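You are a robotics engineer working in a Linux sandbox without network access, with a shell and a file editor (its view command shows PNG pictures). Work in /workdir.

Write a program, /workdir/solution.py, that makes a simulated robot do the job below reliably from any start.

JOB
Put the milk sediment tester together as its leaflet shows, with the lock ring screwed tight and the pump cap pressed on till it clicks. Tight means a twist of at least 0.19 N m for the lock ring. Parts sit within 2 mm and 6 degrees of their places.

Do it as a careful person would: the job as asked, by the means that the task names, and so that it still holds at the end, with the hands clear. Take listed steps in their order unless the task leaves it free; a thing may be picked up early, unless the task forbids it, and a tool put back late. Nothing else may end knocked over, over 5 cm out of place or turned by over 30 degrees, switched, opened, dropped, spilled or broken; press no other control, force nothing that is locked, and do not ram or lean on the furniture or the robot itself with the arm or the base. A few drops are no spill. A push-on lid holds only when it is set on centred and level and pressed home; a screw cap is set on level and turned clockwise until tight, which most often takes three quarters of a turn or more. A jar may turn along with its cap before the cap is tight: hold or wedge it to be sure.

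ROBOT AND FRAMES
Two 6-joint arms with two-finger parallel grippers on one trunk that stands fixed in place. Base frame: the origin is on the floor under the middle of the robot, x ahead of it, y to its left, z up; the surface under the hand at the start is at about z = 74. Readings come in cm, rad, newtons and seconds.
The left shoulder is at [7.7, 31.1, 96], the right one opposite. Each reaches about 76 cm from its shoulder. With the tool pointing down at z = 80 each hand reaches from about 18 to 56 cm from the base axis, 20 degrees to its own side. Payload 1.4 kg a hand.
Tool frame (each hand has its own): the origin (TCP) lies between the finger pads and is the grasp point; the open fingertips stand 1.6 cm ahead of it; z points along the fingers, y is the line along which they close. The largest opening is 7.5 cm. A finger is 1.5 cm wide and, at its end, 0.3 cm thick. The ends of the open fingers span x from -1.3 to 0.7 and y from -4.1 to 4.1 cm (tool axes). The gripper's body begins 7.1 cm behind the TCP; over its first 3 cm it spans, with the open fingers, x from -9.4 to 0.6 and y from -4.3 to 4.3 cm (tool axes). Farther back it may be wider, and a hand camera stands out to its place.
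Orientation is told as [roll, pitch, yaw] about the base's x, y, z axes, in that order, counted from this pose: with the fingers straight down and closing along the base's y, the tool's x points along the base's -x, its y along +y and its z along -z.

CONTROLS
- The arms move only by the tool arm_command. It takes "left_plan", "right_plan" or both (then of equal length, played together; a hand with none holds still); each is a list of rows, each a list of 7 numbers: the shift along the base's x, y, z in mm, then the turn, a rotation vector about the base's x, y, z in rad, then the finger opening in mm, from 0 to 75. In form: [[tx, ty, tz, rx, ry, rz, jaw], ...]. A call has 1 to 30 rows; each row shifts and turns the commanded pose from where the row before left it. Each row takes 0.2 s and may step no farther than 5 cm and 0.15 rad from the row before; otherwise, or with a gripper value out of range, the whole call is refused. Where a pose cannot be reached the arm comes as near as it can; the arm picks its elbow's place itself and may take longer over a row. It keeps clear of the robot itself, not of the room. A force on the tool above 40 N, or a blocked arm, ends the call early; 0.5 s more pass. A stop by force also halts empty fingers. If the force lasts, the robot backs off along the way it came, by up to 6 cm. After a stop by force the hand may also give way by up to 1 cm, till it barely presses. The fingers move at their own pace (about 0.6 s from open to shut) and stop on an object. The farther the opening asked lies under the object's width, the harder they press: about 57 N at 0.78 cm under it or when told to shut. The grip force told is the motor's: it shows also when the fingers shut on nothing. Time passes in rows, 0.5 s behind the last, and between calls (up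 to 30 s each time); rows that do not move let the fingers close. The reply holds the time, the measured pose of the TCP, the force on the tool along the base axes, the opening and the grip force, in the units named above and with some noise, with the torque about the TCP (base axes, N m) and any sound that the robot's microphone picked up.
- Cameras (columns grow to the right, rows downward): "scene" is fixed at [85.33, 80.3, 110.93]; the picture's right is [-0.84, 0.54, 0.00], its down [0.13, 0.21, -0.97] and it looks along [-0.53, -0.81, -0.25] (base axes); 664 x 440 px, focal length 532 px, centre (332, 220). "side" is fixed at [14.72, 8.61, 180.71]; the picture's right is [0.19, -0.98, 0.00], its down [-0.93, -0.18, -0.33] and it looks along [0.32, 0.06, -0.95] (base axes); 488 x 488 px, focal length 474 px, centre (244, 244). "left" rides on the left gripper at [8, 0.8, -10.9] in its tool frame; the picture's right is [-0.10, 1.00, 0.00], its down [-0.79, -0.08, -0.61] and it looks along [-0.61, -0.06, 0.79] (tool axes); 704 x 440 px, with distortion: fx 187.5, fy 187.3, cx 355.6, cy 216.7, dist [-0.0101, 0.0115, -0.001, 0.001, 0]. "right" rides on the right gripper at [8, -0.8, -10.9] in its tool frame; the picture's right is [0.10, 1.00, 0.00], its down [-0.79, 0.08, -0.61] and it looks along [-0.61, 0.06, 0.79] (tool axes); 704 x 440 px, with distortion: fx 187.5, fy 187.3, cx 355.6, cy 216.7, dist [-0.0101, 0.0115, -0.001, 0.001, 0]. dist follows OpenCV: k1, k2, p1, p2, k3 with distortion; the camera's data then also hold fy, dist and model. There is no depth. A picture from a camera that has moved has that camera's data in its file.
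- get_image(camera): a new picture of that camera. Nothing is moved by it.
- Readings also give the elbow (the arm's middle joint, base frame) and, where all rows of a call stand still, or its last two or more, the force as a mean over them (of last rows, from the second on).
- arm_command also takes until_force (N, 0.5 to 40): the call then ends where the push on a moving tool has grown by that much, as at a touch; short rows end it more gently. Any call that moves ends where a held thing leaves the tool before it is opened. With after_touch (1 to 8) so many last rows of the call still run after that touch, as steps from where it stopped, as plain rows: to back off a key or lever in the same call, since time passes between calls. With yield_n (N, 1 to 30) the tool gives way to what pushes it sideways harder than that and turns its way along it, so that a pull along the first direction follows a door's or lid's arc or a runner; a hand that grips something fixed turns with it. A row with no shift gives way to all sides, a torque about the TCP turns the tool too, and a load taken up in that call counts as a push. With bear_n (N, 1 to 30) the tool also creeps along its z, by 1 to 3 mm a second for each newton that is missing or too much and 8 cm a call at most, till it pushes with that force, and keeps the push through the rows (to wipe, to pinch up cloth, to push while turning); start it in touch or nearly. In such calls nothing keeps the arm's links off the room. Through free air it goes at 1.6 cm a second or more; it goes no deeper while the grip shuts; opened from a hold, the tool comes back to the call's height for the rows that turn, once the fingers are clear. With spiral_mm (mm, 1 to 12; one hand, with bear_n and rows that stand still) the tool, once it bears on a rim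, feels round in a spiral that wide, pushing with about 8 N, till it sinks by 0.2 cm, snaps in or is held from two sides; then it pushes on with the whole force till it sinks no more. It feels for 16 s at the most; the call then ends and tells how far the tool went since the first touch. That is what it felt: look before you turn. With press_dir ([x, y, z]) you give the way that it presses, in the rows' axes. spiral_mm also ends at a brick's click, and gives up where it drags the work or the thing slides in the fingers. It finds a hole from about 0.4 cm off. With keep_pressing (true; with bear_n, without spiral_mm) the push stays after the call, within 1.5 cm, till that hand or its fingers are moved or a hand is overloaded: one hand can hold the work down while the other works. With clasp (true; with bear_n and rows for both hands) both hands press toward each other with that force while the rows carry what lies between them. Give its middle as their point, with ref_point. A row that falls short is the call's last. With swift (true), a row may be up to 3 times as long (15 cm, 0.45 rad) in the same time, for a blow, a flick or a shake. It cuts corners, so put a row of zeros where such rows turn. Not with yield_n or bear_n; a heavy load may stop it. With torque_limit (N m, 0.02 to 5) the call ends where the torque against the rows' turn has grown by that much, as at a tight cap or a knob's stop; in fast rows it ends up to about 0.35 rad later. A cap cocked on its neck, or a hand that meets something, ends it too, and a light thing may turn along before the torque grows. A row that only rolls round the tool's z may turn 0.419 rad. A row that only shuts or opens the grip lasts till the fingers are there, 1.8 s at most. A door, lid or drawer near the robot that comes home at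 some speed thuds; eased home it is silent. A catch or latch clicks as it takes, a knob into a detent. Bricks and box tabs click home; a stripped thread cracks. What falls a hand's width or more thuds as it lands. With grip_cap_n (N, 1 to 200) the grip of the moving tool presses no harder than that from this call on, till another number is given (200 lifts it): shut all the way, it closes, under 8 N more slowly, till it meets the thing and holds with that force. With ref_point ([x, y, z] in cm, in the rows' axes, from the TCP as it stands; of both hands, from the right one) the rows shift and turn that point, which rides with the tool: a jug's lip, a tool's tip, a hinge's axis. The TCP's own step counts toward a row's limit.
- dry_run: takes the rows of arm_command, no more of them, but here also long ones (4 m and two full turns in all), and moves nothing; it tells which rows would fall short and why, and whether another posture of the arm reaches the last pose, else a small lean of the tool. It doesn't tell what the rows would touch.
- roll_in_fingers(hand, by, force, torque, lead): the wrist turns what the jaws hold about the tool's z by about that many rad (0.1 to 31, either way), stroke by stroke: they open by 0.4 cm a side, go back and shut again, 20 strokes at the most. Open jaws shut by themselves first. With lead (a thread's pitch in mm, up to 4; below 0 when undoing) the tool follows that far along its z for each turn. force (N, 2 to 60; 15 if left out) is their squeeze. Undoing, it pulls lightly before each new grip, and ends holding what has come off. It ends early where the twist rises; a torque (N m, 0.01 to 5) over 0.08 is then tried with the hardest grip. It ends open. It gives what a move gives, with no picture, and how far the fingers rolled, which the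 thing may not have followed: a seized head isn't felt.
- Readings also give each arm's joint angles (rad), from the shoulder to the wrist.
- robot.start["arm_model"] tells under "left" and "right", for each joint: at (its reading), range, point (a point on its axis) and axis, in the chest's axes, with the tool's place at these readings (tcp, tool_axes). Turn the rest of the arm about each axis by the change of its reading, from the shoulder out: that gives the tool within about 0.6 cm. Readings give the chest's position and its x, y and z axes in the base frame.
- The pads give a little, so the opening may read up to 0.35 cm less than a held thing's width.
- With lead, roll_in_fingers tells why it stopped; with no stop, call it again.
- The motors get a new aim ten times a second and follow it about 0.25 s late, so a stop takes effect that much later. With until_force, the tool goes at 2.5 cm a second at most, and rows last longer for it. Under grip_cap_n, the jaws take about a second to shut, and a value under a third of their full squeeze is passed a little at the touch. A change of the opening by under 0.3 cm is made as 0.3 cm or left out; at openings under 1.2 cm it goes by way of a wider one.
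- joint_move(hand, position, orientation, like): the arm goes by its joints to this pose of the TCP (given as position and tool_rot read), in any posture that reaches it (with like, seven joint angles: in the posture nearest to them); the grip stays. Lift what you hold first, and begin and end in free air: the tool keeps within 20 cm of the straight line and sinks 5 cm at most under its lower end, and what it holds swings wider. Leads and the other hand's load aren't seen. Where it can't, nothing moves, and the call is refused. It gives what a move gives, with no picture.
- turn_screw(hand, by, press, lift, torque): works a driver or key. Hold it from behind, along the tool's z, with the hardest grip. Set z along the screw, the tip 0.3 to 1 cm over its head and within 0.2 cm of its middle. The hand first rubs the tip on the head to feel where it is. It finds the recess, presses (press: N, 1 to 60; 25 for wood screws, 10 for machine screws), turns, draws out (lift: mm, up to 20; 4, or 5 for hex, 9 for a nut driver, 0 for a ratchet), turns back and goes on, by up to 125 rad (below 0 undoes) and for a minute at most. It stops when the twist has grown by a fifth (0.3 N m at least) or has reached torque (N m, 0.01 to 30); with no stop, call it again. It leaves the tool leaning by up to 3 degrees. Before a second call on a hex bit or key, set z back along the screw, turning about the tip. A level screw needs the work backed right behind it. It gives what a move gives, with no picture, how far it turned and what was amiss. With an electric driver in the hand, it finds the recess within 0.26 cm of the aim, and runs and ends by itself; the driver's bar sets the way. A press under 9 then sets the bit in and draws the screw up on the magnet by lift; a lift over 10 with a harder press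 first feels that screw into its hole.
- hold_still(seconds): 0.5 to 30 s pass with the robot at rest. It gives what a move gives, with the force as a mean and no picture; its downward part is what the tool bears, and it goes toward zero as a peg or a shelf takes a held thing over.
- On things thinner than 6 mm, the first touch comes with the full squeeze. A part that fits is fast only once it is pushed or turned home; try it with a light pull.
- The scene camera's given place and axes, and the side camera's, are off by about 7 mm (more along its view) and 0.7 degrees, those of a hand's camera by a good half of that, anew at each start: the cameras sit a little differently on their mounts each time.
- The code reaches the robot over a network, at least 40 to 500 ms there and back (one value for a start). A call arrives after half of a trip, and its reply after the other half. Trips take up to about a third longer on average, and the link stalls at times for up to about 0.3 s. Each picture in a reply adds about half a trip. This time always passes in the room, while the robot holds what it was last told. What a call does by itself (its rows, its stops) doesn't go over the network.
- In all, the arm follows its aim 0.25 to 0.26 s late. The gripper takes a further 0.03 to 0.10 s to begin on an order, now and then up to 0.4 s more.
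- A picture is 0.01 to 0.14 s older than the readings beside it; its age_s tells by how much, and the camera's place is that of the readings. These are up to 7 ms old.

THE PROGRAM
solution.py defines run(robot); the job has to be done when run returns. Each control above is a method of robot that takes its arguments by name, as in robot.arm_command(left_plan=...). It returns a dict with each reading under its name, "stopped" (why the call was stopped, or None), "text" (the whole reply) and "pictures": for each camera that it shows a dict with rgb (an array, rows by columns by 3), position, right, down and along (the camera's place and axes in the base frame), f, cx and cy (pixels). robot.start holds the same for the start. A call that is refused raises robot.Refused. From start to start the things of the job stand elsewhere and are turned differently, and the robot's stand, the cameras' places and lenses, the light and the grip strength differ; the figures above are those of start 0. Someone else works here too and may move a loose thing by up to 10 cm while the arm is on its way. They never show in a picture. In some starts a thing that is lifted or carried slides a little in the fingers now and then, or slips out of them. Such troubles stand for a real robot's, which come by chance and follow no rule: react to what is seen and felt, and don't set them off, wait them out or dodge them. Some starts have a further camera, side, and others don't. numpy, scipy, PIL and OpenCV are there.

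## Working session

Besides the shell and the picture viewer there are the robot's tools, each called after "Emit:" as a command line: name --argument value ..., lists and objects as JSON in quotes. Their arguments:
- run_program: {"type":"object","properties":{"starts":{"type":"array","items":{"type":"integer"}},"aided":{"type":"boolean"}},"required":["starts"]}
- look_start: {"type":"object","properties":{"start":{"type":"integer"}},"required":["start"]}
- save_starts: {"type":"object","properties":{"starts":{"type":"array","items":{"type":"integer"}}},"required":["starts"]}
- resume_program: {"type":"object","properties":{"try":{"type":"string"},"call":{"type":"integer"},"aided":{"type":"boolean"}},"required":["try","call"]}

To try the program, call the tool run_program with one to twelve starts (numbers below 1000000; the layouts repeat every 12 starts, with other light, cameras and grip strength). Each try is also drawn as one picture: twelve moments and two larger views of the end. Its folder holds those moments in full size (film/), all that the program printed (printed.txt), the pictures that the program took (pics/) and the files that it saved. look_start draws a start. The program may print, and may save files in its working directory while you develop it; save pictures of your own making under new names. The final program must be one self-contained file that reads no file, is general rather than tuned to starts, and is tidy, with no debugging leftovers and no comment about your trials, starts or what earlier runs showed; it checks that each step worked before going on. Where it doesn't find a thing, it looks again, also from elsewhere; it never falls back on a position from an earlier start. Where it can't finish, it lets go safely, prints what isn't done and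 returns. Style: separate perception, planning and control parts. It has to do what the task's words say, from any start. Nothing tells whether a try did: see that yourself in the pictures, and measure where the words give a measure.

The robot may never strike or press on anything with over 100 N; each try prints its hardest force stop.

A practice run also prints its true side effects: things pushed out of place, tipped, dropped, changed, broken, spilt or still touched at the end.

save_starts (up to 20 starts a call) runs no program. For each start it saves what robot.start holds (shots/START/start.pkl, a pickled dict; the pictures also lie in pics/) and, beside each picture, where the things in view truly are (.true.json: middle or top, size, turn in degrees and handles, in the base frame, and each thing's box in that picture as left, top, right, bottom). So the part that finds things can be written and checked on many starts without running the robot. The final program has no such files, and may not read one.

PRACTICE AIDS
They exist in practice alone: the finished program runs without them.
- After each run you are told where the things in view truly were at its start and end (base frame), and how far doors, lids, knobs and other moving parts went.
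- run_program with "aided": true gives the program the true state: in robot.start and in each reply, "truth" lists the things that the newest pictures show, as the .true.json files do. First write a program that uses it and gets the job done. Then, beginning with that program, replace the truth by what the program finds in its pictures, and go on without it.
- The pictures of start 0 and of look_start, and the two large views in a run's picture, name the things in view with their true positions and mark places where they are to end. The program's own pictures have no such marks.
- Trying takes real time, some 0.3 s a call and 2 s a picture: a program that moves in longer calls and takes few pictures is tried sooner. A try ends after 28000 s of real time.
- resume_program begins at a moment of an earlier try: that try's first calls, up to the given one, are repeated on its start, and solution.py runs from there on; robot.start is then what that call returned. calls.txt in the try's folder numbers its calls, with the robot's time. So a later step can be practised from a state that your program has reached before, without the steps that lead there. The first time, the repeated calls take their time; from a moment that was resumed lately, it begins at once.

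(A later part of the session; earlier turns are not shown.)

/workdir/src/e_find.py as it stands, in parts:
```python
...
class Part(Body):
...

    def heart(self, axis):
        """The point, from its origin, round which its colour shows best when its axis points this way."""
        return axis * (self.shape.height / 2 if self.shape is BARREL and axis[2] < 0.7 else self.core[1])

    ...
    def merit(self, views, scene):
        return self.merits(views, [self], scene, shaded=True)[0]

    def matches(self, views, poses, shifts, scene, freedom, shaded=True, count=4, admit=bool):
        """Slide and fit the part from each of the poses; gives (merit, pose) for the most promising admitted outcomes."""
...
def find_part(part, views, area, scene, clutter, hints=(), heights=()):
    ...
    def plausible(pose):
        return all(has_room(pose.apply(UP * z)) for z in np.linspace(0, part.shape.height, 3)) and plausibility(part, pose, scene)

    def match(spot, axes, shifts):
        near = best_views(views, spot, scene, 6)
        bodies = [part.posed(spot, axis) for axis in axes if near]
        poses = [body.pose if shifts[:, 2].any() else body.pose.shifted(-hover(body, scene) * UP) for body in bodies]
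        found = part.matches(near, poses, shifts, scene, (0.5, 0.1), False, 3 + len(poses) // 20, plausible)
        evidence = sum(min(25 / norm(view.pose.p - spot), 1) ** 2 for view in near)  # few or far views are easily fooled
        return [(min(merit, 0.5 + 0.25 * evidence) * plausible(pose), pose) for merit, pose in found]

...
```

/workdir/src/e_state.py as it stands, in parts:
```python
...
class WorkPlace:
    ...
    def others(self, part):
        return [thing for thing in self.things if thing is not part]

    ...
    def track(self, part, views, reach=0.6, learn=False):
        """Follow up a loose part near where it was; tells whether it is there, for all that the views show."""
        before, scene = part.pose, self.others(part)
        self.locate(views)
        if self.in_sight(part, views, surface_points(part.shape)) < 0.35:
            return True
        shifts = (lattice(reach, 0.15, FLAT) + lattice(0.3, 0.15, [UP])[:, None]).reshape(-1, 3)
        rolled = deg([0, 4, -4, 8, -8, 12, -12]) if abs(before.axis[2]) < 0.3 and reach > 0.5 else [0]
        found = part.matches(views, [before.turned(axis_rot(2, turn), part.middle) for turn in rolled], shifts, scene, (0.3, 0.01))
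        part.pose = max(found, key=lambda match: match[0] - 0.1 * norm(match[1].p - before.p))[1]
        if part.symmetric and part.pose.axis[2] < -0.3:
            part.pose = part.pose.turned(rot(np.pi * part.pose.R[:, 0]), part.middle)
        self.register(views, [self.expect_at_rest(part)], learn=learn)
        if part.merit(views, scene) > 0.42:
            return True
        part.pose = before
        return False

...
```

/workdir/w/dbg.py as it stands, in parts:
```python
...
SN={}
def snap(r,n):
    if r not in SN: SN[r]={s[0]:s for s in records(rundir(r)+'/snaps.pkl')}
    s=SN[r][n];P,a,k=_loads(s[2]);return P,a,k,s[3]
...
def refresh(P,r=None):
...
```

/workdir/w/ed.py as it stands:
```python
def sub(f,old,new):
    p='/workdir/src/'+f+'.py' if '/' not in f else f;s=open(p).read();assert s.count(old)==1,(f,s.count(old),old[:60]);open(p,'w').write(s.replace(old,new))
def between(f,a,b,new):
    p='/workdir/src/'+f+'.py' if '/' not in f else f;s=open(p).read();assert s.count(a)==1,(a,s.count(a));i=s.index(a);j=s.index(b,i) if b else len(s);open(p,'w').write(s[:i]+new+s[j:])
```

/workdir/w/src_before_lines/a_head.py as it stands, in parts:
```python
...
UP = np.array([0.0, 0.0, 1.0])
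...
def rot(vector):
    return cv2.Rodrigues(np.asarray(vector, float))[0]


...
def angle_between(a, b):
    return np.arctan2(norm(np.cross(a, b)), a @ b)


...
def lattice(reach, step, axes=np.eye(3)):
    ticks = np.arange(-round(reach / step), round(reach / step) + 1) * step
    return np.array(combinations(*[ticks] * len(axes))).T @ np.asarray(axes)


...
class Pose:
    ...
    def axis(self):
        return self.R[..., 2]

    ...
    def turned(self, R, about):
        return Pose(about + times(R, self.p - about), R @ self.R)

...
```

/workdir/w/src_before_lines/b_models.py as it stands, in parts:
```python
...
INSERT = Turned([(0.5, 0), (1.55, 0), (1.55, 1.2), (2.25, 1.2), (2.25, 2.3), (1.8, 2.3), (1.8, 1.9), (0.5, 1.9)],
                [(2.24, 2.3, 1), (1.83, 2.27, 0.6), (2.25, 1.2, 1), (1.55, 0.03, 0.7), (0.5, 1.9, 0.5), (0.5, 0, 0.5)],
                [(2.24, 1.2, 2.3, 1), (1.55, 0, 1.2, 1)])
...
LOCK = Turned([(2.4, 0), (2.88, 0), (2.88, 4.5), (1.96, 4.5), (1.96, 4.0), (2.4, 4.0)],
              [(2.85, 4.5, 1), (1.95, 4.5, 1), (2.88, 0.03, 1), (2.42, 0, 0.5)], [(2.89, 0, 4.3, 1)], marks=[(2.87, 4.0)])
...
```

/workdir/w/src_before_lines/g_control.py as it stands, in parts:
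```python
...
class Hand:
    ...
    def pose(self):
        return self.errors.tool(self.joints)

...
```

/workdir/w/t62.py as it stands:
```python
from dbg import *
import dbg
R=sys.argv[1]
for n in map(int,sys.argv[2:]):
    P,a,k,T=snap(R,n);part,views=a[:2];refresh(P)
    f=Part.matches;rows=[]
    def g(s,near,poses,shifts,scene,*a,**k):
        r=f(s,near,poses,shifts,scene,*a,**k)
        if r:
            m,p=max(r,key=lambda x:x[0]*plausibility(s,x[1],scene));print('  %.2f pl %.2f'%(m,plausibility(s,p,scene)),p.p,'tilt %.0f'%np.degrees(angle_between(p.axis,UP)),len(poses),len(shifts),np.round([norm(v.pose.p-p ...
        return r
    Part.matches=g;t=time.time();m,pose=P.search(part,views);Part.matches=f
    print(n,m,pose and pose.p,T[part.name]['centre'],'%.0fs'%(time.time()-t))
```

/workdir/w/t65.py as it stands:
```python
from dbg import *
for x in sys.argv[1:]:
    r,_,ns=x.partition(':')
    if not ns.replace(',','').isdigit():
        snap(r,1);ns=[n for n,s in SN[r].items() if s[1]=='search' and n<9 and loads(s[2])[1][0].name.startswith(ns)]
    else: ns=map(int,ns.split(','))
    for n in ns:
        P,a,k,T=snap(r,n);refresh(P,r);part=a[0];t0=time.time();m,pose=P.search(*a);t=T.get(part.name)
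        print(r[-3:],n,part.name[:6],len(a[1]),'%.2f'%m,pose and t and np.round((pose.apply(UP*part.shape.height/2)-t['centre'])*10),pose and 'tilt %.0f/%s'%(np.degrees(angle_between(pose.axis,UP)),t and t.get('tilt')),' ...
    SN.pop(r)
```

```bash
cd /workdir; grep -n "" runs/054_start251/log.txt | sed -n '/PLAN filter/,$p' | cut -d: -f2- | cut -c1-150 | head -90
```

```text
[254 490s] PLAN filter pad cost 0.2 right hd 41 tilt 18 stage None
[261 507s] #41 track filter pad True 1.09  est-true [-4.5  0.5  0. ] tilt 0/0
[264 512s] #42 track filter pad True 1.08  est-true [-4.8  0.9  0. ] tilt 0/0
[271 523s] #43 track filter pad True 0.99  est-true [-3.9  1.1 -0.2] tilt 0/0
[280 536s] #44 track filter pad True 1.02  est-true [-4.3  1.  -0.2] tilt 0/0
[282 541s] shut right 3.3
[284 543s] #45 held filter 0.73 off [-92.2 138.3 -40.1] tilt 1.4/2  est-true [-4.3  1.4  0.4] tilt 1/2 in hand [0.39 0.01 1.97]
[290 556s] top merit 0.93
[292 556s] #46 held filter 0.72 off [ 0.4  2.2 36.3] tilt 1.2/1 true off [ 1.  2. 36.] in hand [0.44 0.02 1.88]
[300 569s] #47 held filter 0.86 off [-1.5 -1.3 12. ] tilt 0.9/1 true off [-1. -1. 12.] in hand [ 0.45 -0.    1.87]
[308 580s] #48 held filter 0.86 off [-1.4 -0.4  9.5] tilt 1.2/1 true off [-1.  0. 10.] in hand [0.45 0.   1.86]
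[312 585s] #49 held filter 0.86 off [-3.1 -0.8 13.3] tilt 0.4/1 true off [-3. -1. 14.] in hand [0.43 0.   1.88]
[317 591s] #50 held filter 0.80 off [-0.4  0.8 19.5] tilt 0.8/1 true off [ 0.  1. 20.] in hand [0.45 0.01 1.88]
[322 598s] #51 held filter 0.92 off [-0.6  0.6 11.8] tilt 0.7/1 true off [ 0.  1. 12.] in hand [ 0.45 -0.01  1.86]
[325 601s] #52 held filter 0.94 off [-0.4  0.8  9.1] tilt 0.6/1 true off [0. 1. 9.] in hand [ 0.46 -0.    1.86]
[332 611s] #53 held filter 1.02 off [-0.4  1.2 -0.4] tilt 0.4/0 true off [0. 1. 0.] in hand [ 0.46 -0.    1.86]
[332 611s] top merit 0.96
[332 611s] ==== checkpoint tester
[332 611s] PLAN tester barrel cost 0.1 right hd 26 tilt 40 stage None
[338 633s] #54 track tester barrel True 1.33  est-true [-2.1  0.5 -0. ] tilt 0/0
[341 638s] #55 track tester barrel True 1.23  est-true [-1.3  1.2 -0.2] tilt 0/0
[345 644s] #56 track tester barrel True 1.15  est-true [-0.6  1.7 -0.3] tilt 0/0
[349 650s] #57 track tester barrel True 1.18  est-true [-0.9  1.7 -0.3] tilt 0/0
[351 655s] shut right 3.74
[353 657s] #58 held tester 1.08 off [-193.9  -66.9  -65.3] tilt 0.9/1  est-true [-1.4  1.4  0.2] tilt 1/1 in hand [ 4.31 -0.01  6.34]
[359 670s] top merit 0.90
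[361 670s] #59 held tester 1.05 off [ 1.5 -0.3 30.6] tilt 0.4/1 true off [ 1.  0. 31.] in hand [ 4.32 -0.02  6.35]
[368 682s] #60 held tester 1.13 off [-0.7 -0.9  7.7] tilt 0.2/0 true off [-1. -1.  8.] in hand [ 4.33 -0.01  6.34]
[376 694s] #61 held tester 1.04 off [-0.9  0.9  1.4] tilt 0.4/1 true off [-1.  1.  2.] in hand [ 4.33 -0.01  6.32]
[388 711s] #62 held tester 1.04 off [-0.6 -0.6  1.5] tilt 0.2/0 true off [-1. -1.  2.] in hand [ 4.33 -0.01  6.33]
[395 722s] #63 held tester 0.97 off [-0.8 -0.4 -0.3] tilt 0.3/0 true off [0. 0. 0.] in hand [ 4.33 -0.01  6.33]
[395 722s] ==== checkpoint lock
[395 722s] PLAN lock ring cost 7.5 right hd 2 tilt 52 stage [ 47.9  -28.13  76.89]
[402 741s] #64 track lock ring True 0.84  est-true [-5.2  0.2 -1.9] tilt 180/0
[405 747s] #65 track lock ring True 0.80  est-true [-2.3  0.  -0.7] tilt 180/0
[412 758s] #66 track lock ring True 0.78  est-true [-4.1 -0.5 -0.9] tilt 180/0
[417 765s] #67 track lock ring True 0.81  est-true [-3.6  1.1 -1.1] tilt 180/0
[419 770s] shut right 5.75
[421 772s] #68 held lock r 0.79 off [121.2  98.4   0. ] tilt 178.2/2  est-true [-1.6  0.2 -1.5] tilt 178/2 in hand [-0.6   0.02  0.45]
[426 789s] #69 held lock r 0.72 off [ -38.8 -187.1   -2.8] tilt 91.3/89  est-true [-0.6  1.3 -0.3] tilt 91/89 in hand [-0.6   0.02  0.45]
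[428 792s] #70 held lock r 0.64 off [ -38.7 -183.6  -25.6] tilt 89.9/90  est-true [-1.2  1.8 -1.6] tilt 90/90 in hand [-0.61  0.04  0.47]
[433 802s] ==== checkpoint lock
[433 802s] PLAN lock ring cost 2.3 right hd -264 tilt 23 stage None
[439 817s] #71 track lock ring True 0.59  est-true [-2.   1.8 -1.9] tilt 90/90
[441 822s] lock ring: it lies otherwise than it seemed
[441 822s] ==== checkpoint lock
[441 822s] PLAN lock ring cost 2.5 right hd -265 tilt 25 stage None
[444 826s] #72 track lock ring True 0.73  est-true [-0.9  2.4 -0.8] tilt 89/90
[447 832s] #73 track lock ring True 0.70  est-true [-2.2  2.2 -1.7] tilt 90/90
[450 836s] #74 track lock ring True 0.70  est-true [-1.8  2.6 -2. ] tilt 90/90
[456 844s] #75 track lock ring True 0.72  est-true [-1.8  2.5 -1.8] tilt 90/90
[460 850s] #76 track lock ring True 0.72  est-true [-1.8  2.5 -1.7] tilt 90/90
[462 855s] shut right 5.78
[464 857s] #77 held lock r 0.68 off [ -52.8 -184.4   -9.4] tilt 89.7/90  est-true [-1.4  1.  -1.2] tilt 90/90 in hand [ 3.53 -0.02  1.9 ]
[470 872s] top merit 1.11
[472 872s] #78 held lock r 0.79 off [ -2.   -3.3 156.2] tilt 1.2/179 true off [ -3.  -2. 158.] in hand [ 3.74 -0.05  1.91]
[476 880s] #79 held lock r 0.79 off [  0.9  -0.7 158. ] tilt 1.3/179 true off [  0.   0. 160.] in hand [ 3.75 -0.09  1.91]
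[483 889s] #80 held lock r 0.74 off [ -1.2   0.7 136.7] tilt 0.7/179 true off [ -2.   1. 137.] in hand [ 3.67 -0.07  1.88]
[493 904s] #81 held lock r 0.60 off [  1.2   1.2 130.8] tilt 1.8/178 true off [  1.   1. 132.] in hand [3.68 0.02 1.91]
[497 909s] #82 held lock r 0.74 off [ -2.    0.3 137.4] tilt 1.9/178 true off [ -2.   0. 138.] in hand [3.69 0.04 1.91]
[501 914s] #83 held lock r 0.75 off [  0.1  -0.5 140.4] tilt 1.1/180 true off [  0.  -1. 142.] in hand [3.7  0.03 1.96]
[507 922s] #84 held lock r 0.72 off [ -1.2   0.2 135.5] tilt 1.8/179 true off [ -2.   0. 137.] in hand [3.71 0.03 1.95]
[517 936s] #85 held lock r 0.71 off [ -0.    0.  117.6] tilt 2.1/179 true off [ -1.   0. 118.] in hand [3.61 0.02 1.92]
[519 936s] #86 held lock r 0.70 off [ -0.7  -0.3 116.7] tilt 0.8/179 true off [ -1.   0. 118.] in hand [3.69 0.04 1.9 ]
[526 948s] #87 held lock r 0.74 off [-1.2 -0.6 95.6] tilt 0.9/179 true off [-1. -1. 96.] in hand [3.67 0.03 1.92]
[536 962s] #88 held lock r 0.69 off [-1.2 -0.  75.5] tilt 1.2/179 true off [-1.  0. 77.] in hand [3.7  0.01 1.83]
[538 962s] #89 held lock r 0.67 off [-1.3 -0.  75.3] tilt 1.0/179 true off [-1.  0. 76.] in hand [3.71 0.01 1.82]
[546 976s] #90 held lock r 0.67 off [-1.8  0.4 44.4] tilt 0.6/179 true off [-1.  0. 46.] in hand [3.75 0.04 1.83]
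[557 992s] #91 held lock r 0.63 off [ 1.9  0.5 39. ] tilt 0.5/178 true off [ 3.  0. 40.] in hand [3.74 0.01 1.91]
[561 997s] #92 held lock r 0.71 off [ 0.5  0.3 45.7] tilt 3.1/179 true off [ 1.  0. 47.] in hand [3.76 0.02 1.89]
[565 1002s] #93 held lock r 0.64 off [ 0.5 -0.6 51.4] tilt 0.6/177 true off [ 2. -1. 51.] in hand [ 3.56 -0.    1.82]
[571 1010s] #94 held lock r 0.65 off [ 0.9  0.3 43.9] tilt 2.0/178 true off [ 1.  0. 44.] in hand [ 3.56 -0.01  1.82]
[583 1028s] #95 held lock r 0.71 off [ 0.6 -0.3 40.5] tilt 0.9/179 true off [ 1.  0. 40.] in hand [3.62 0.   1.78]
[587 1033s] #96 held lock r 0.72 off [-1.1  0.6 42.3] tilt 1.5/178 true off [-2. -1. 43.] in hand [3.53 0.08 2.07]
[599 1051s] #97 held lock r 0.74 off [ 1.1 -1.  40.3] tilt 0.7/178 true off [ 2. -1. 40.] in hand [3.64 0.02 1.82]
[603 1056s] #98 held lock r 0.72 off [-1.9 -2.4 42.9] tilt 1.5/178 true off [-1. -2. 43.] in hand [ 3.62 -0.01  1.8 ]
[616 1075s] #99 held lock r 0.66 off [ 2.9  1.4 39.4] tilt 1.0/178 true off [ 4.  2. 40.] in hand [3.65 0.01 2.  ]
[620 1080s] #100 held lock r 0.74 off [ 1.1  0.6 46.6] tilt 1.6/177 true off [ 3.  1. 47.] in hand [3.68 0.03 1.87]
[625 1087s] #101 held lock r 0.75 off [-0.6 -0.1 40.6] tilt 2.4/178 true off [ 1.  1. 42.] in hand [3.75 0.02 1.81]
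[633 1099s] #102 held lock r 0.69 off [ 3.2  1.3 39.6] tilt 0.9/178 true off [ 4.  2. 40.] in hand [ 3.62 -0.02  1.85]
[638 1106s] #103 held lock r 0.66 off [-1.1 -0.4 45.7] tilt 1.2/177 true off [ 0.  1. 46.] in hand [ 3.61 -0.01  1.77]
[642 1111s] #104 held lock r 0.71 off [ 0.8  0.2 42.8] tilt 1.6/178 true off [ 2.  1. 44.] in hand [ 3.73 -0.02  1.85]
[654 1128s] #105 held lock r 0.68 off [ 1.9  0.6 39.8] tilt 1.1/179 true off [ 3.  2. 40.] in hand [ 3.67 -0.02  1.77]
[658 1134s] #106 held lock r 0.70 off [-1.9 -1.  42.7] tilt 2.9/178 true off [ 0.  1. 43.] in hand [ 3.7  -0.04  1.75]
[662 1139s] #107 held lock r 0.62 off [ 0.2 -0.5 48.9] tilt 0.8/180 true off [ 1.  1. 50.] in hand [ 3.72 -0.04  1.73]
[667 1146s] #108 held lock r 0.66 off [ 0.1 -0.5 43.7] tilt 0.5/179 true off [ 1.  0. 45.] in hand [ 3.71 -0.02  1.76]
[677 1161s] #109 held lock r 0.70 off [ 2.2  1.2 38.9] tilt 4.3/178 true off [ 2.  1. 40.] in hand [3.75 0.03 1.86]
[681 1166s] #110 held lock r 0.70 off [-1.3 -0.2 45.7] tilt 3.8/180 true off [-1.  0. 48.] in hand [3.77 0.01 1.85]
[684 1170s] #111 held lock r 0.64 off [-1.3 -0.2 50.2] tilt 1.2/176 true off [ 0.  1. 50.] in hand [ 3.61 -0.02  1.8 ]
[689 1176s] #112 held lock r 0.70 off [ 1.3  0.9 44.5] tilt 0.4/177 true off [ 2.  2. 45.] in hand [ 3.61 -0.02  1.78]
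```

View /workdir/runs/054_start251/film.png

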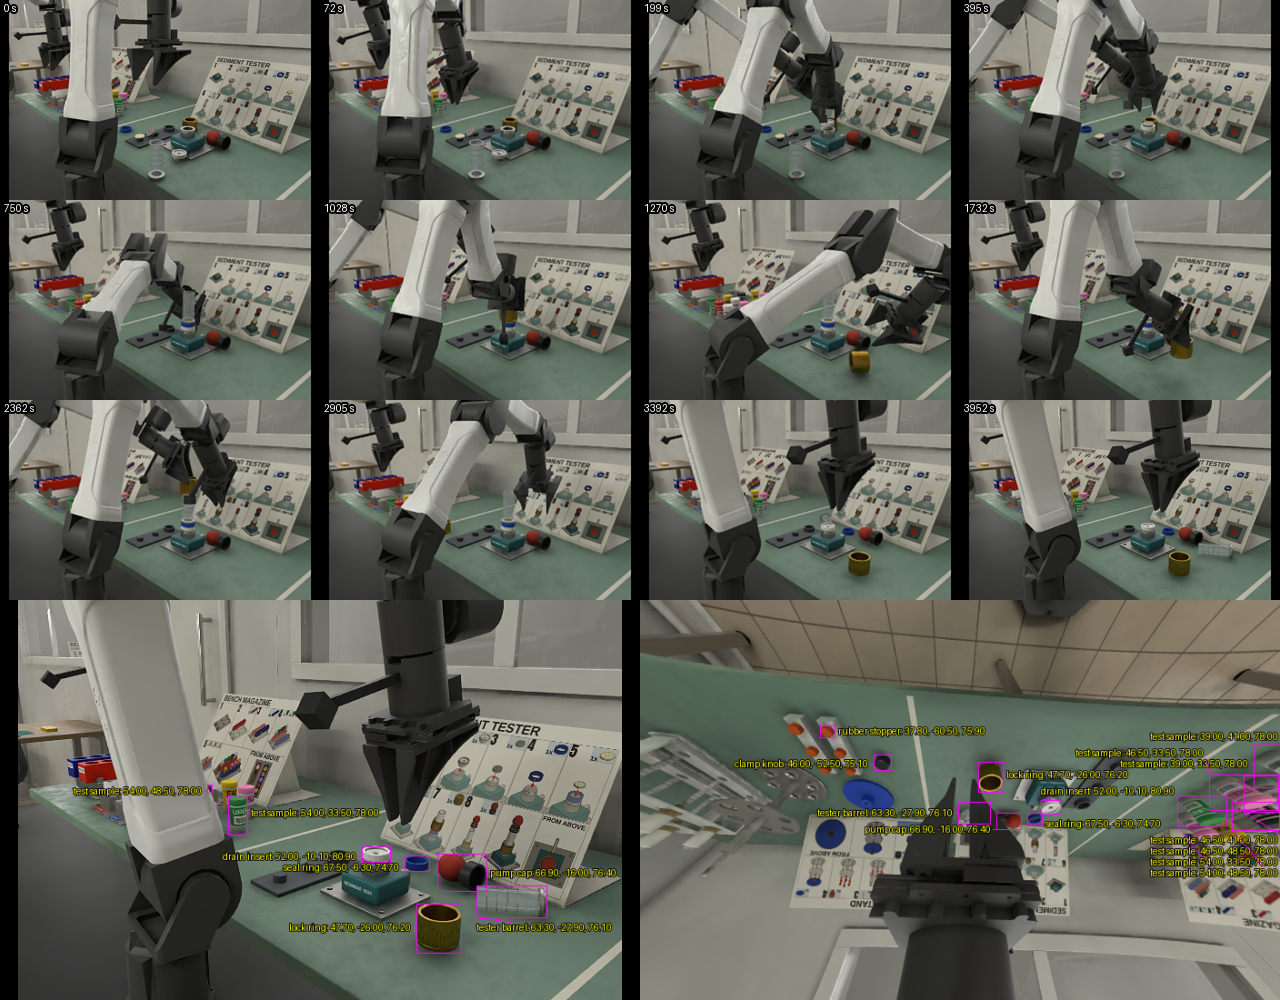

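```bash
cd /workdir/w; export OMP_NUM_THREADS=1 OPENBLAS_NUM_THREADS=1; head -9 ../runs/054_start251/log.txt | cut -c1-150; python3 t62.py 054_start251 $(grep "search lock" ../runs/054_start251/log.txt | head -1 | sed 's/.*#\([0-9]*\) .*/\1/'); cat > t90.py <<'EOF'
from dbg import *
pre=sys.argv[1]
for x in sys.argv[2:]:
    r,_,ns=x.partition(':');snap(r,1);out=[]
    ns=list(map(int,ns.split(','))) if ns else [n for n,s in SN[r].items() if s[1] in('track',) and loads(s[2])[1][0].name.startswith(pre)][:4]
    for n in ns:
        P,a,k,T=snap(r,n);refresh(P);part,views=a[:2];name=SN[r][n][1];sc=P.others(part)
        ok=getattr(P,name)(*a,**k);t=T.get(part.name);m=part.merit(views,sc)
        fl=part.pose.turned(rot(np.pi*part.pose.R[:,0]),part.middle)
        m2,p2=max(part.matches(views,[fl],lattice(.3,.15),sc,(.3,.01)),key=first)
        out.append('%d[%.0f/%s] %.2f flip %.2f |'%(n,np.degrees(angle_between(part.pose.axis,UP)),t['tilt'],m,m2))
    print(r[-3:],*out,flush=True);SN.pop(r)
EOF
python3 t90.py lock 054_start251:64,65,66,67,68,69,71,72,73,77,78,79,80 054_start24{0,1,2,3,4,5,7,8,9}; python3 t90.py drain 054_start24{0,1,2,3,4,5}
```

```text
[46 87s] #1 calibrate [51.69 -9.9  73.95] True
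[46 87s] #2 search filter pad 12 1.15 [42.75  3.97 76.29]  est-true [-2.4 -0.2  0.9] tilt 2/0
[46 87s] #3 search seal ring 12 1.05 [45.43 16.1  74.03]  est-true [-1.6 -1.   0.3] tilt 0/0
[46 87s] #4 search lock ring 12 0.89 [64.01  0.31 78.48]  est-true [-4.3 -0.2  0.3] tilt 178/0
[46 87s] #5 search pump cap 12 0.88 [ 59.95 -19.23  76.24]  est-true [-3.5  2.2 -0.6] tilt 89/89
[46 87s] #6 search drain insert 12 1.17 [ 44.22 -13.55  73.99]  est-true [-2.   1.5  0.4] tilt 1/0
[46 87s] #7 search tester barrel 12 1.19 [ 32.55 -16.44  73.99]  est-true [-1.3  1.5 -0.1] tilt 0/0
[46 87s] ==== checkpoint drain
[53 131s] #8 search sieve disc 14 1.24 [48.38  4.28 76.12]  est-true [-2.8 -0.4  0.5] tilt 48/48
  1.11 pl 0.93 [63.93  0.31 73.86] tilt 1 1 625 [47. 47. 47. 48. 59. 59.] [1.09 1.02 1.14 1.06 0.88 1.04]
  1.11 pl 0.93 [63.93  0.31 73.86] tilt 1 184 169 [47. 47. 47. 48. 59. 59.] [1.09 1.02 1.14 1.06 0.88 1.04]
4 0.894541817522359 [64.01  0.31 78.48] [64.5, 0.3, 76.2] 8s
251 64[180/0] 0.84 flip 0.97 | 65[180/0] 0.80 flip 0.99 | 66[180/0] 0.78 flip 0.89 | 67[180/0] 0.81 flip 0.86 | 68[178/2] 0.79 flip 0.95 | 69[91/89] 0.72 flip 1.04 | 71[90/90] 0.59 flip 0.78 | 72[89/90] 0.73 flip 0.93 | 73[90/90] 0.70 flip 0.92 | 77[90/90] 0.68 flip 0.90 | 78[1/179] 0.79 flip 0.97 | 79[1/179] 0.79 flip 0.96 | 80[1/179] 0.74 flip 0.93 |
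240 60[0/0] 1.06 flip 0.84 | 61[0/0] 1.00 flip 0.81 | 62[0/0] 1.06 flip 0.82 | 65[0/0] 1.07 flip 0.86 |
241 70[0/0] 1.07 flip 0.90 | 71[0/0] 0.98 flip 0.82 | 72[0/0] 0.99 flip 0.74 |
242 63[0/0] 1.07 flip 0.87 | 64[0/0] 0.96 flip 0.78 | 65[0/0] 1.02 flip 0.75 |
243 108[0/0] 1.12 flip 0.88 | 109[0/0] 1.09 flip 0.84 | 110[0/0] 1.02 flip 0.79 |
244 62[0/0] 1.08 flip 0.83 | 63[0/0] 0.91 flip 0.81 | 64[0/0] 1.06 flip 0.81 | 65[0/0] 1.02 flip 0.75 |
245 57[0/0] 1.04 flip 0.86 | 58[0/0] 0.89 flip 0.79 | 59[0/0] 1.05 flip 0.82 |
247 62[0/0] 0.97 flip 0.82 | 63[0/0] 0.85 flip 0.79 | 64[0/0] 0.90 flip 0.91 | 67[0/0] 0.94 flip 0.81 |
248 61[0/0] 1.05 flip 0.84 | 62[0/0] 0.82 flip 0.81 | 63[0/0] 1.09 flip 0.77 | 64[0/0] 1.04 flip 0.78 |
249 73[0/0] 1.09 flip 0.87 | 74[0/0] 0.80 flip 0.87 | 75[0/0] 1.01 flip 0.81 | 76[0/0] 1.04 flip 0.80 |
240 9[0/0] 1.15 flip 0.53 | 10[0/0] 1.21 flip 0.53 | 11[0/0] 1.08 flip 0.42 |
241 9[0/0] 1.22 flip 0.48 | 10[0/0] 1.24 flip 0.49 | 11[0/0] 1.16 flip 0.35 |
242 9[0/0] 1.31 flip 0.64 | 10[0/0] 1.22 flip 0.54 | 11[0/0] 1.11 flip 0.45 |
243 9[0/0] 0.03 flip 0.06 | 13[0/0] 1.33 flip 0.71 | 14[0/0] 1.16 flip 0.52 | 15[0/0] 0.99 flip 0.46 |
244 9[0/0] 1.19 flip 0.57 | 10[0/0] 1.18 flip 0.47 | 11[0/0] 1.22 flip 0.33 |
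245 9[0/0] 1.22 flip 0.56 | 10[0/0] 1.05 flip 0.47 | 11[0/0] 0.28 flip 0.15 | 13[0/0] 1.13 flip 0.49 |
```

```bash
cd /workdir/w; export OMP_NUM_THREADS=1 OPENBLAS_NUM_THREADS=1; cat > e1.py <<'EOF'
from ed import *
sub('e_find','''        return [(min(merit, 0.5 + 0.25 * evidence) * plausible(pose), pose) for merit, pose in found]''','''        return [(merit * min(0.55 + 0.3 * evidence, 1) * plausible(pose), pose) for merit, pose in found]''')
sub('e_find','''    def heart(self, axis):''','''    def flipped(self):
        return self.pose.turned(rot(np.pi * self.pose.R[:, 0]), self.middle)

    def heart(self, axis):''')
sub('e_state','''        if part.symmetric and part.pose.axis[2] < -0.3:
            part.pose = part.pose.turned(rot(np.pi * part.pose.R[:, 0]), part.middle)
''','''        if part.symmetric and part.pose.axis[2] < -0.3:
            part.pose = part.flipped()
        elif part.shape in (INSERT, LOCK) and reach > 1:  # from afar, their two ends look much alike
            merit, pose = max(part.matches(views, [part.flipped()], lattice(0.3, 0.15), scene, (0.3, 0.01)), key=first)
            if merit > part.merit(views, scene) + 0.05:
                part.pose = pose
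''')
EOF
python3 e1.py; python3 t65.py 054_start251:4; python3 t90.py lock 054_start251:64,71,72 054_start24{7,9}; sed -n '/PLAN drain/,/PLAN sieve/p' ../runs/054_start243/log.txt | cut -c1-130 | head -70
```

```text
251 4 lock r 12 1.03 [-5.  0. -1.] tilt 1/0 2s
251 64[0/0] 0.95 flip 0.86 | 71[91/90] 0.78 flip 0.61 | 72[92/90] 0.89 flip 0.70 |
247 62[0/0] 0.97 flip 0.82 | 63[0/0] 0.85 flip 0.79 | 64[0/0] 0.90 flip 0.91 | 67[0/0] 0.94 flip 0.81 |
249 73[0/0] 1.09 flip 0.87 | 74[0/0] 0.80 flip 0.87 | 75[0/0] 1.01 flip 0.81 | 76[0/0] 1.04 flip 0.80 |
[53 108s] PLAN drain insert cost 0.0 right hd 10 tilt 30 stage None
[59 126s] #9 track drain insert False 0.03  est-true [87.6 18.5  0. ] tilt 0/0
[61 130s] drain insert: the drain insert is no longer where it was seen
[61 130s] ==== checkpoint drain
[72 158s] #10 search drain insert 2 0.88 [ 44.02 -20.66  74.17]  est-true [ 0.2 -0.2  2.2] tilt 2/0
[83 184s] #11 search drain insert 4 1.18 [ 44.   -20.61  74.18]  est-true [-0.   0.2  2.3] tilt 1/0
[83 184s] ==== checkpoint drain
[91 207s] #12 search pump cap 6 0.93 [ 59.23 -27.    76.47]  est-true [-0.3  2.   1.3] tilt 89/89
[91 207s] ==== checkpoint drain
[91 207s] PLAN drain insert cost 0.4 right hd 70 tilt 34 stage None
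[96 216s] #13 track drain insert True 1.33  est-true [0.1 0.3 0.3] tilt 0/0
[100 221s] #14 track drain insert True 1.16  est-true [0.2 0.5 0.1] tilt 0/0
[104 226s] #15 track drain insert True 0.99  est-true [0.3 1.7 0.1] tilt 0/0
[107 229s] #16 track drain insert True 1.04  est-true [0.1 1.8 0.1] tilt 0/0
[109 233s] shut right 4.42
[111 236s] #17 held drain  0.91 off [-132.2 -153.2  -33.4] tilt 0.7/0  est-true [ 0.3  3.9 -1.4] tilt 1/0 in hand [1.11 0.06 2.94]
[119 247s] #18 held drain  0.80 off [-0.8 -4.5 43.4] tilt 1.7/1 true off [-1.  -4.  42.5] in hand [1.37 0.   2.5 ]
[123 251s] #19 held drain  0.82 off [-0.3  0.7 41.4] tilt 0.4/2 true off [ 0.   1.  40.5] in hand [1.37 0.01 2.51]
[133 262s] #20 held drain  0.91 off [ 1.9  1.5 17. ] tilt 1.7/3 true off [ 2.   2.  16.5] in hand [1.36 0.01 2.53]
[144 274s] #21 held drain  0.90 off [ 1.  -0.2  9.8] tilt 1.6/3 true off [1.  0.  9.5] in hand [ 1.37 -0.01  2.52]
[149 279s] #22 held drain  0.88 off [ 0.2 -0.8 20.3] tilt 0.7/2 true off [ 0.   0.  19.5] in hand [1.36 0.02 2.53]
[154 283s] #23 held drain  0.80 off [ 2.2 -0.1 23.4] tilt 1.2/3 true off [ 2.   0.  22.5] in hand [1.35 0.   2.55]
[171 302s] #24 held drain  0.90 off [ 1.4  0.2 10.3] tilt 1.5/3 true off [1.  1.  9.5] in hand [ 1.37 -0.02  2.52]
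[175 306s] #25 held drain  0.91 off [ 1.9  0.9 16.1] tilt 0.9/2 true off [ 2.   1.  15.5] in hand [1.36 0.01 2.53]
[188 320s] #26 held drain  0.93 off [ 0.3  0.3 10.1] tilt 1.5/3 true off [0.  1.  9.5] in hand [1.36 0.02 2.52]
[193 325s] #27 held drain  0.90 off [-0.2  0.4 17.9] tilt 0.7/2 true off [ 0.   1.  17.5] in hand [1.36 0.02 2.52]
[199 331s] #28 held drain  0.80 off [ 3.2  2.  24.2] tilt 1.2/3 true off [ 3.   2.  23.5] in hand [1.35 0.01 2.52]
[203 334s] #29 held drain  0.84 off [ 2.5  1.6 29.2] tilt 0.8/2 true off [ 2.   2.  28.5] in hand [1.36 0.   2.52]
[206 337s] #30 held drain  0.83 off [ 1.5  1.2 32.2] tilt 0.9/2 true off [ 1.   2.  31.5] in hand [1.35 0.01 2.53]
[213 344s] #31 held drain  0.96 off [ 0.5  0.8 16.1] tilt 1.5/3 true off [ 0.   1.  15.5] in hand [1.36 0.01 2.52]
[223 354s] #32 held drain  0.90 off [ 1.2 -0.  10. ] tilt 2.2/3 true off [1.  1.  9.5] in hand [ 1.36 -0.02  2.52]
[228 359s] #33 held drain  0.87 off [-0.8 -0.7 19.2] tilt 0.6/2 true off [-1.   0.  18.5] in hand [1.36 0.02 2.52]
[233 364s] #34 held drain  0.87 off [ 2.7  0.8 24.9] tilt 1.3/3 true off [ 2.   1.  24.5] in hand [1.35 0.02 2.52]
[248 380s] #35 held drain  0.92 off [0.8 0.1 9.8] tilt 1.7/3 true off [1.  0.  9.5] in hand [1.36 0.02 2.51]
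[253 385s] #36 held drain  0.88 off [-0.7 -0.4 19.5] tilt 0.9/2 true off [-1.   0.  18.5] in hand [1.35 0.03 2.53]
[259 391s] #37 held drain  0.90 off [ 2.6  1.2 17.2] tilt 1.7/3 true off [ 2.   1.  16.5] in hand [1.35 0.03 2.53]
[270 403s] #38 held drain  0.89 off [1.  0.4 9.8] tilt 2.2/3 true off [1.  1.  9.5] in hand [1.34 0.03 2.53]
[275 408s] #39 held drain  0.91 off [-1.5 -0.7 18.5] tilt 1.0/2 true off [-2.   0.  17.5] in hand [1.35 0.02 2.53]
[280 413s] #40 held drain  0.86 off [ 3.8  1.7 26.6] tilt 2.0/3 true off [ 3.   2.  25.5] in hand [1.34 0.01 2.53]
[293 428s] #41 held drain  0.90 off [0.5 0.  9.2] tilt 2.3/3 true off [0.  0.  8.5] in hand [1.35 0.02 2.52]
[296 432s] drain insert: it does not go in
[296 432s] ==== checkpoint drain
[300 442s] #42 held drain  0.89 off [-100.7 -176.5  -25.4] tilt 1.0/2  est-true [-0.5  1.7  1.6] tilt 1/2 in hand [1.57 0.04 2.86]
[302 444s] #43 held drain  1.13 off [ -96.2 -178.2  -49.7] tilt 1.6/2  est-true [ 1.3  2.3 -0.7] tilt 2/2 in hand [1.58 0.02 3.14]
[307 452s] PLAN drain insert cost 0.9 right hd -15 tilt 29 stage None
[312 459s] #44 track drain insert True 1.32  est-true [1.  1.7 0.2] tilt 0/0
[315 463s] #45 track drain insert True 1.25  est-true [0.9 1.3 0.3] tilt 0/0
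[318 467s] #46 track drain insert True 1.19  est-true [1.6 1.3 0.4] tilt 0/0
[320 471s] shut right 4.37
[322 473s] #47 held drain  0.89 off [-103.5 -181.4  -37.4] tilt 0.8/1  est-true [ 2.1  0.9 -0.4] tilt 1/1 in hand [1.07 0.02 3.08]
[330 485s] #48 held drain  0.91 off [-2.7 -0.6 40.7] tilt 1.0/0 true off [-2.   0.  39.5] in hand [1.24 0.01 2.78]
[337 493s] #49 held drain  0.97 off [-0.9  0.8 13.8] tilt 1.1/1 true off [ 0.   2.  12.5] in hand [ 1.24 -0.01  2.8 ]
[348 505s] #50 held drain  0.93 off [-0.1 -0.3 10.3] tilt 1.2/0 true off [1.  0.  9.5] in hand [1.22 0.   2.83]
[352 508s] #51 held drain  0.93 off [-0.4 -1.3 19.1] tilt 1.3/1 true off [ 0.   0.  18.5] in hand [ 1.24 -0.    2.79]
[357 513s] #52 held drain  1.00 off [ 3.1  0.5 17.6] tilt 0.4/0 true off [ 4.   1.  16.5] in hand [1.25 0.   2.78]
[365 522s] #53 held drain  1.03 off [-0.4 -0.4  0.8] tilt 1.4/1 true off [1.  1.  0.5] in hand [ 1.21 -0.01  2.83]
[372 530s] #54 held drain  1.27 off [-0.5 -0.2  0.6] tilt 1.1/0 true off [ 0.   0.  -0.5] in hand [ 1.21 -0.01  2.83]
[372 530s] ==== checkpoint sieve
[372 530s] PLAN sieve disc cost 0.3 right hd 40 tilt 37 stage None
```

```bash
cd /workdir/w; sed -n '/PLAN tester/,/PLAN lock/p' ../runs/054_start243/log.txt | cut -c1-130 | head -50; for s in 245 247 249; do grep -B3 -A6 "off centre" ../runs/054_start$s/log.txt | cut -c1-130; done
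```

```text
[549 760s] PLAN tester barrel cost 0.0 right hd 20 tilt 45 stage None
[556 777s] #86 track tester barrel True 1.27  est-true [-0.6  0.7 -0.2] tilt 0/0
[559 781s] #87 track tester barrel True 1.17  est-true [-0.2  1.2 -0.3] tilt 0/0
[563 786s] #88 track tester barrel True 1.23  est-true [-0.2  1.3 -0.1] tilt 0/0
[566 789s] #89 track tester barrel True 1.22  est-true [-0.1  1.2 -0.1] tilt 0/0
[572 796s] #90 track tester barrel True 1.21  est-true [-0.2  1.1 -0.1] tilt 0/0
[574 800s] shut right 3.76
[576 802s] #91 held tester 1.22 off [-143.8  -85.6  -65.6] tilt 0.5/1  est-true [-0.1  1.  -0.1] tilt 1/1 in hand [ 5.03 -0.01  5.
[582 813s] top merit 0.95
[584 813s] #92 held tester 1.27 off [ 1.8 -1.3 33. ] tilt 0.4/1 true off [ 1.  0. 33.] in hand [ 5.04 -0.02  5.82]
[591 822s] #93 held tester 1.28 off [ 1.9 -0.8  9.1] tilt 0.3/1 true off [1. 1. 9.] in hand [ 5.04 -0.02  5.82]
[597 828s] #94 held tester 1.29 off [0.7 0.8 1.4] tilt 0.1/1 true off [0. 2. 1.] in hand [ 5.04 -0.02  5.82]
[607 840s] #95 held tester 1.29 off [2.1 0.1 2.4] tilt 0.2/1 true off [2. 1. 2.] in hand [ 5.05 -0.02  5.81]
[619 854s] #96 held tester 1.27 off [2.5 1.6 4.3] tilt 0.1/0 true off [2. 3. 4.] in hand [ 5.04 -0.01  5.83]
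[631 868s] #97 held tester 1.28 off [ 2.6 -1.1  5.3] tilt 0.2/1 true off [2. 1. 5.] in hand [ 5.04 -0.01  5.84]
[638 876s] #98 held tester 0.69 off [ 5.3 -3.6  4.7] tilt 12.2/12 true off [-3.  2.  2.] in hand [ 5.04 -0.01  5.84]
[638 876s] tester barrel: it does not sit properly
[638 876s] ==== checkpoint tester
[638 876s] PLAN tester barrel cost 0.1 left hd -30 tilt 61 stage None
[646 895s] #99 track tester barrel True 0.80  est-true [-3.8 -1.5  1.1] tilt 12/12
[649 899s] #100 track tester barrel True 1.40  est-true [-1.4  1.6  0.7] tilt 11/11
[653 904s] #101 track tester barrel True 1.39  est-true [-1.5  1.7  0.6] tilt 11/11
[655 909s] shut left 3.68
[657 911s] #102 held tester 1.46 off [ 1.  -1.  19.1] tilt 9.9/10  est-true [-0.9  0.7  0.8] tilt 10/10 in hand [5.33 0.   5.24]
[665 924s] top merit 1.00
[667 924s] #103 held tester 0.83 off [ 0.3 -0.5 38. ] tilt 0.8/0 true off [ 1.  0. 36.] in hand [5.35 0.   5.2 ]
[675 934s] #104 held tester 0.88 off [-0.3  0.1  9. ] tilt 1.0/0 true off [0. 0. 7.] in hand [5.35 0.   5.21]
[686 947s] #105 held tester 1.32 off [ 1.7 -1.1  0.6] tilt 0.7/1 true off [1. 0. 1.] in hand [5.39 0.03 5.19]
[692 953s] #106 held tester 1.17 off [ 0.6 -0.5  1.1] tilt 1.4/1 true off [0. 0. 1.] in hand [5.4  0.02 5.17]
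[699 962s] #107 held tester 1.20 off [ 1.4 -0.9  0.3] tilt 0.3/0 true off [1. 0. 0.] in hand [5.4  0.02 5.17]
[699 962s] ==== checkpoint lock
[699 962s] PLAN lock ring cost 1.8 right hd 4 tilt 56 stage None
[284 558s] #44 held filter 0.64 off [ 0.9 -1.9 12.2] tilt 1.2/1 true off [ 1. -1. 12.] in hand [0.23 0.01 1.61]
[291 569s] #45 held filter 0.99 off [ 1.  -1.8  0.2] tilt 0.8/0 true off [ 1. -1.  0.] in hand [0.23 0.01 1.61]
[291 569s] top merit 0.98
[291 569s] filter pad: it is off centre
[291 569s] ==== checkpoint filter
[294 579s] shut left 0.0 ring 0.05
[321 622s] ==== checkpoint filter
[332 646s] #46 held filter 1.06 off [ 1.7 -1.6 -0.2] tilt 0.3/0 true off [ 1. -1.  0.] in hand [0.23 0.01 1.61]
[332 646s] top merit 1.04
[332 646s] ==== checkpoint filter
[291 488s] #47 held filter 0.67 off [ 0.6 -0.7  9. ] tilt 1.3/2 true off [ 0. -1.  9.] in hand [0.32 0.   1.75]
[298 497s] #48 held filter 0.56 off [ 2.5 -1.7  0. ] tilt 0.1/4 true off [ 2. -2.  1.] in hand [0.32 0.   1.75]
[298 497s] top merit 0.53
[298 497s] filter pad: it is off centre
[298 497s] ==== checkpoint filter
[301 506s] shut left 0.0 ring -0.04
[327 544s] ==== checkpoint filter
[338 566s] #49 held filter 1.07 off [-0.1 -0.8 -0.4] tilt 0.2/0 true off [ 0. -1.  0.] in hand [0.32 0.   1.75]
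[338 566s] top merit 1.05
[338 566s] ==== checkpoint tester
[336 572s] #55 held filter 0.79 off [ 1.8 -1.2  7.6] tilt 0.4/2 true off [1. 0. 8.] in hand [0.41 0.02 1.94]
[343 581s] #56 held filter 1.08 off [ 1.6 -1.3  0.1] tilt 0.9/0 true off [1. 0. 0.] in hand [0.41 0.02 1.94]
[343 581s] top merit 1.02
[343 581s] filter pad: it is off centre
[343 581s] ==== checkpoint filter
[346 590s] shut right 0.0 ring -0.05
[376 633s] ==== checkpoint filter
[388 662s] #57 held filter 1.04 off [ 0.8  0.4 -0.3] tilt 0.7/0 true off [0. 1. 0.] in hand [0.41 0.02 1.94]
[388 662s] top merit 1.05
[388 662s] ==== checkpoint tester
```

```bash
cd /workdir; ls; ls src; wc -l src/*; cat w/build.sh; ls runs | tail -15
```

```text
__pycache__
pics
runs
shots
solution.py
src
start0
w
a_head.py
b_models.py
c_percept.py
d_calib.py
e_find.py
e_state.py
f_plan.py
g_control.py
h_job.py
   154 src/a_head.py
   365 src/b_models.py
   243 src/c_percept.py
   177 src/d_calib.py
   309 src/e_find.py
   237 src/e_state.py
   372 src/f_plan.py
   210 src/g_control.py
   456 src/h_job.py
  2523 total
#!/bin/bash
# build.sh final | dev [resume checkpoint] [extra file]
cd /workdir
cat src/*.py > solution.py
if [ "$1" = dev ]; then
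  cat w/hooks.py >> solution.py
  [ -n "$3" ] && cat "$3" >> solution.py
  if [ -n "$2" ]; then echo "def run(robot): _run(robot,'$2')" >> solution.py; else echo "def run(robot): _run(robot)" >> solution.py; fi
fi
python3 -m py_compile solution.py
050_start226
051_start226
052_start226
053_start226
054_start240
054_start241
054_start242
054_start243
054_start244
054_start245
054_start247
054_start248
054_start249
054_start250
054_start251
```

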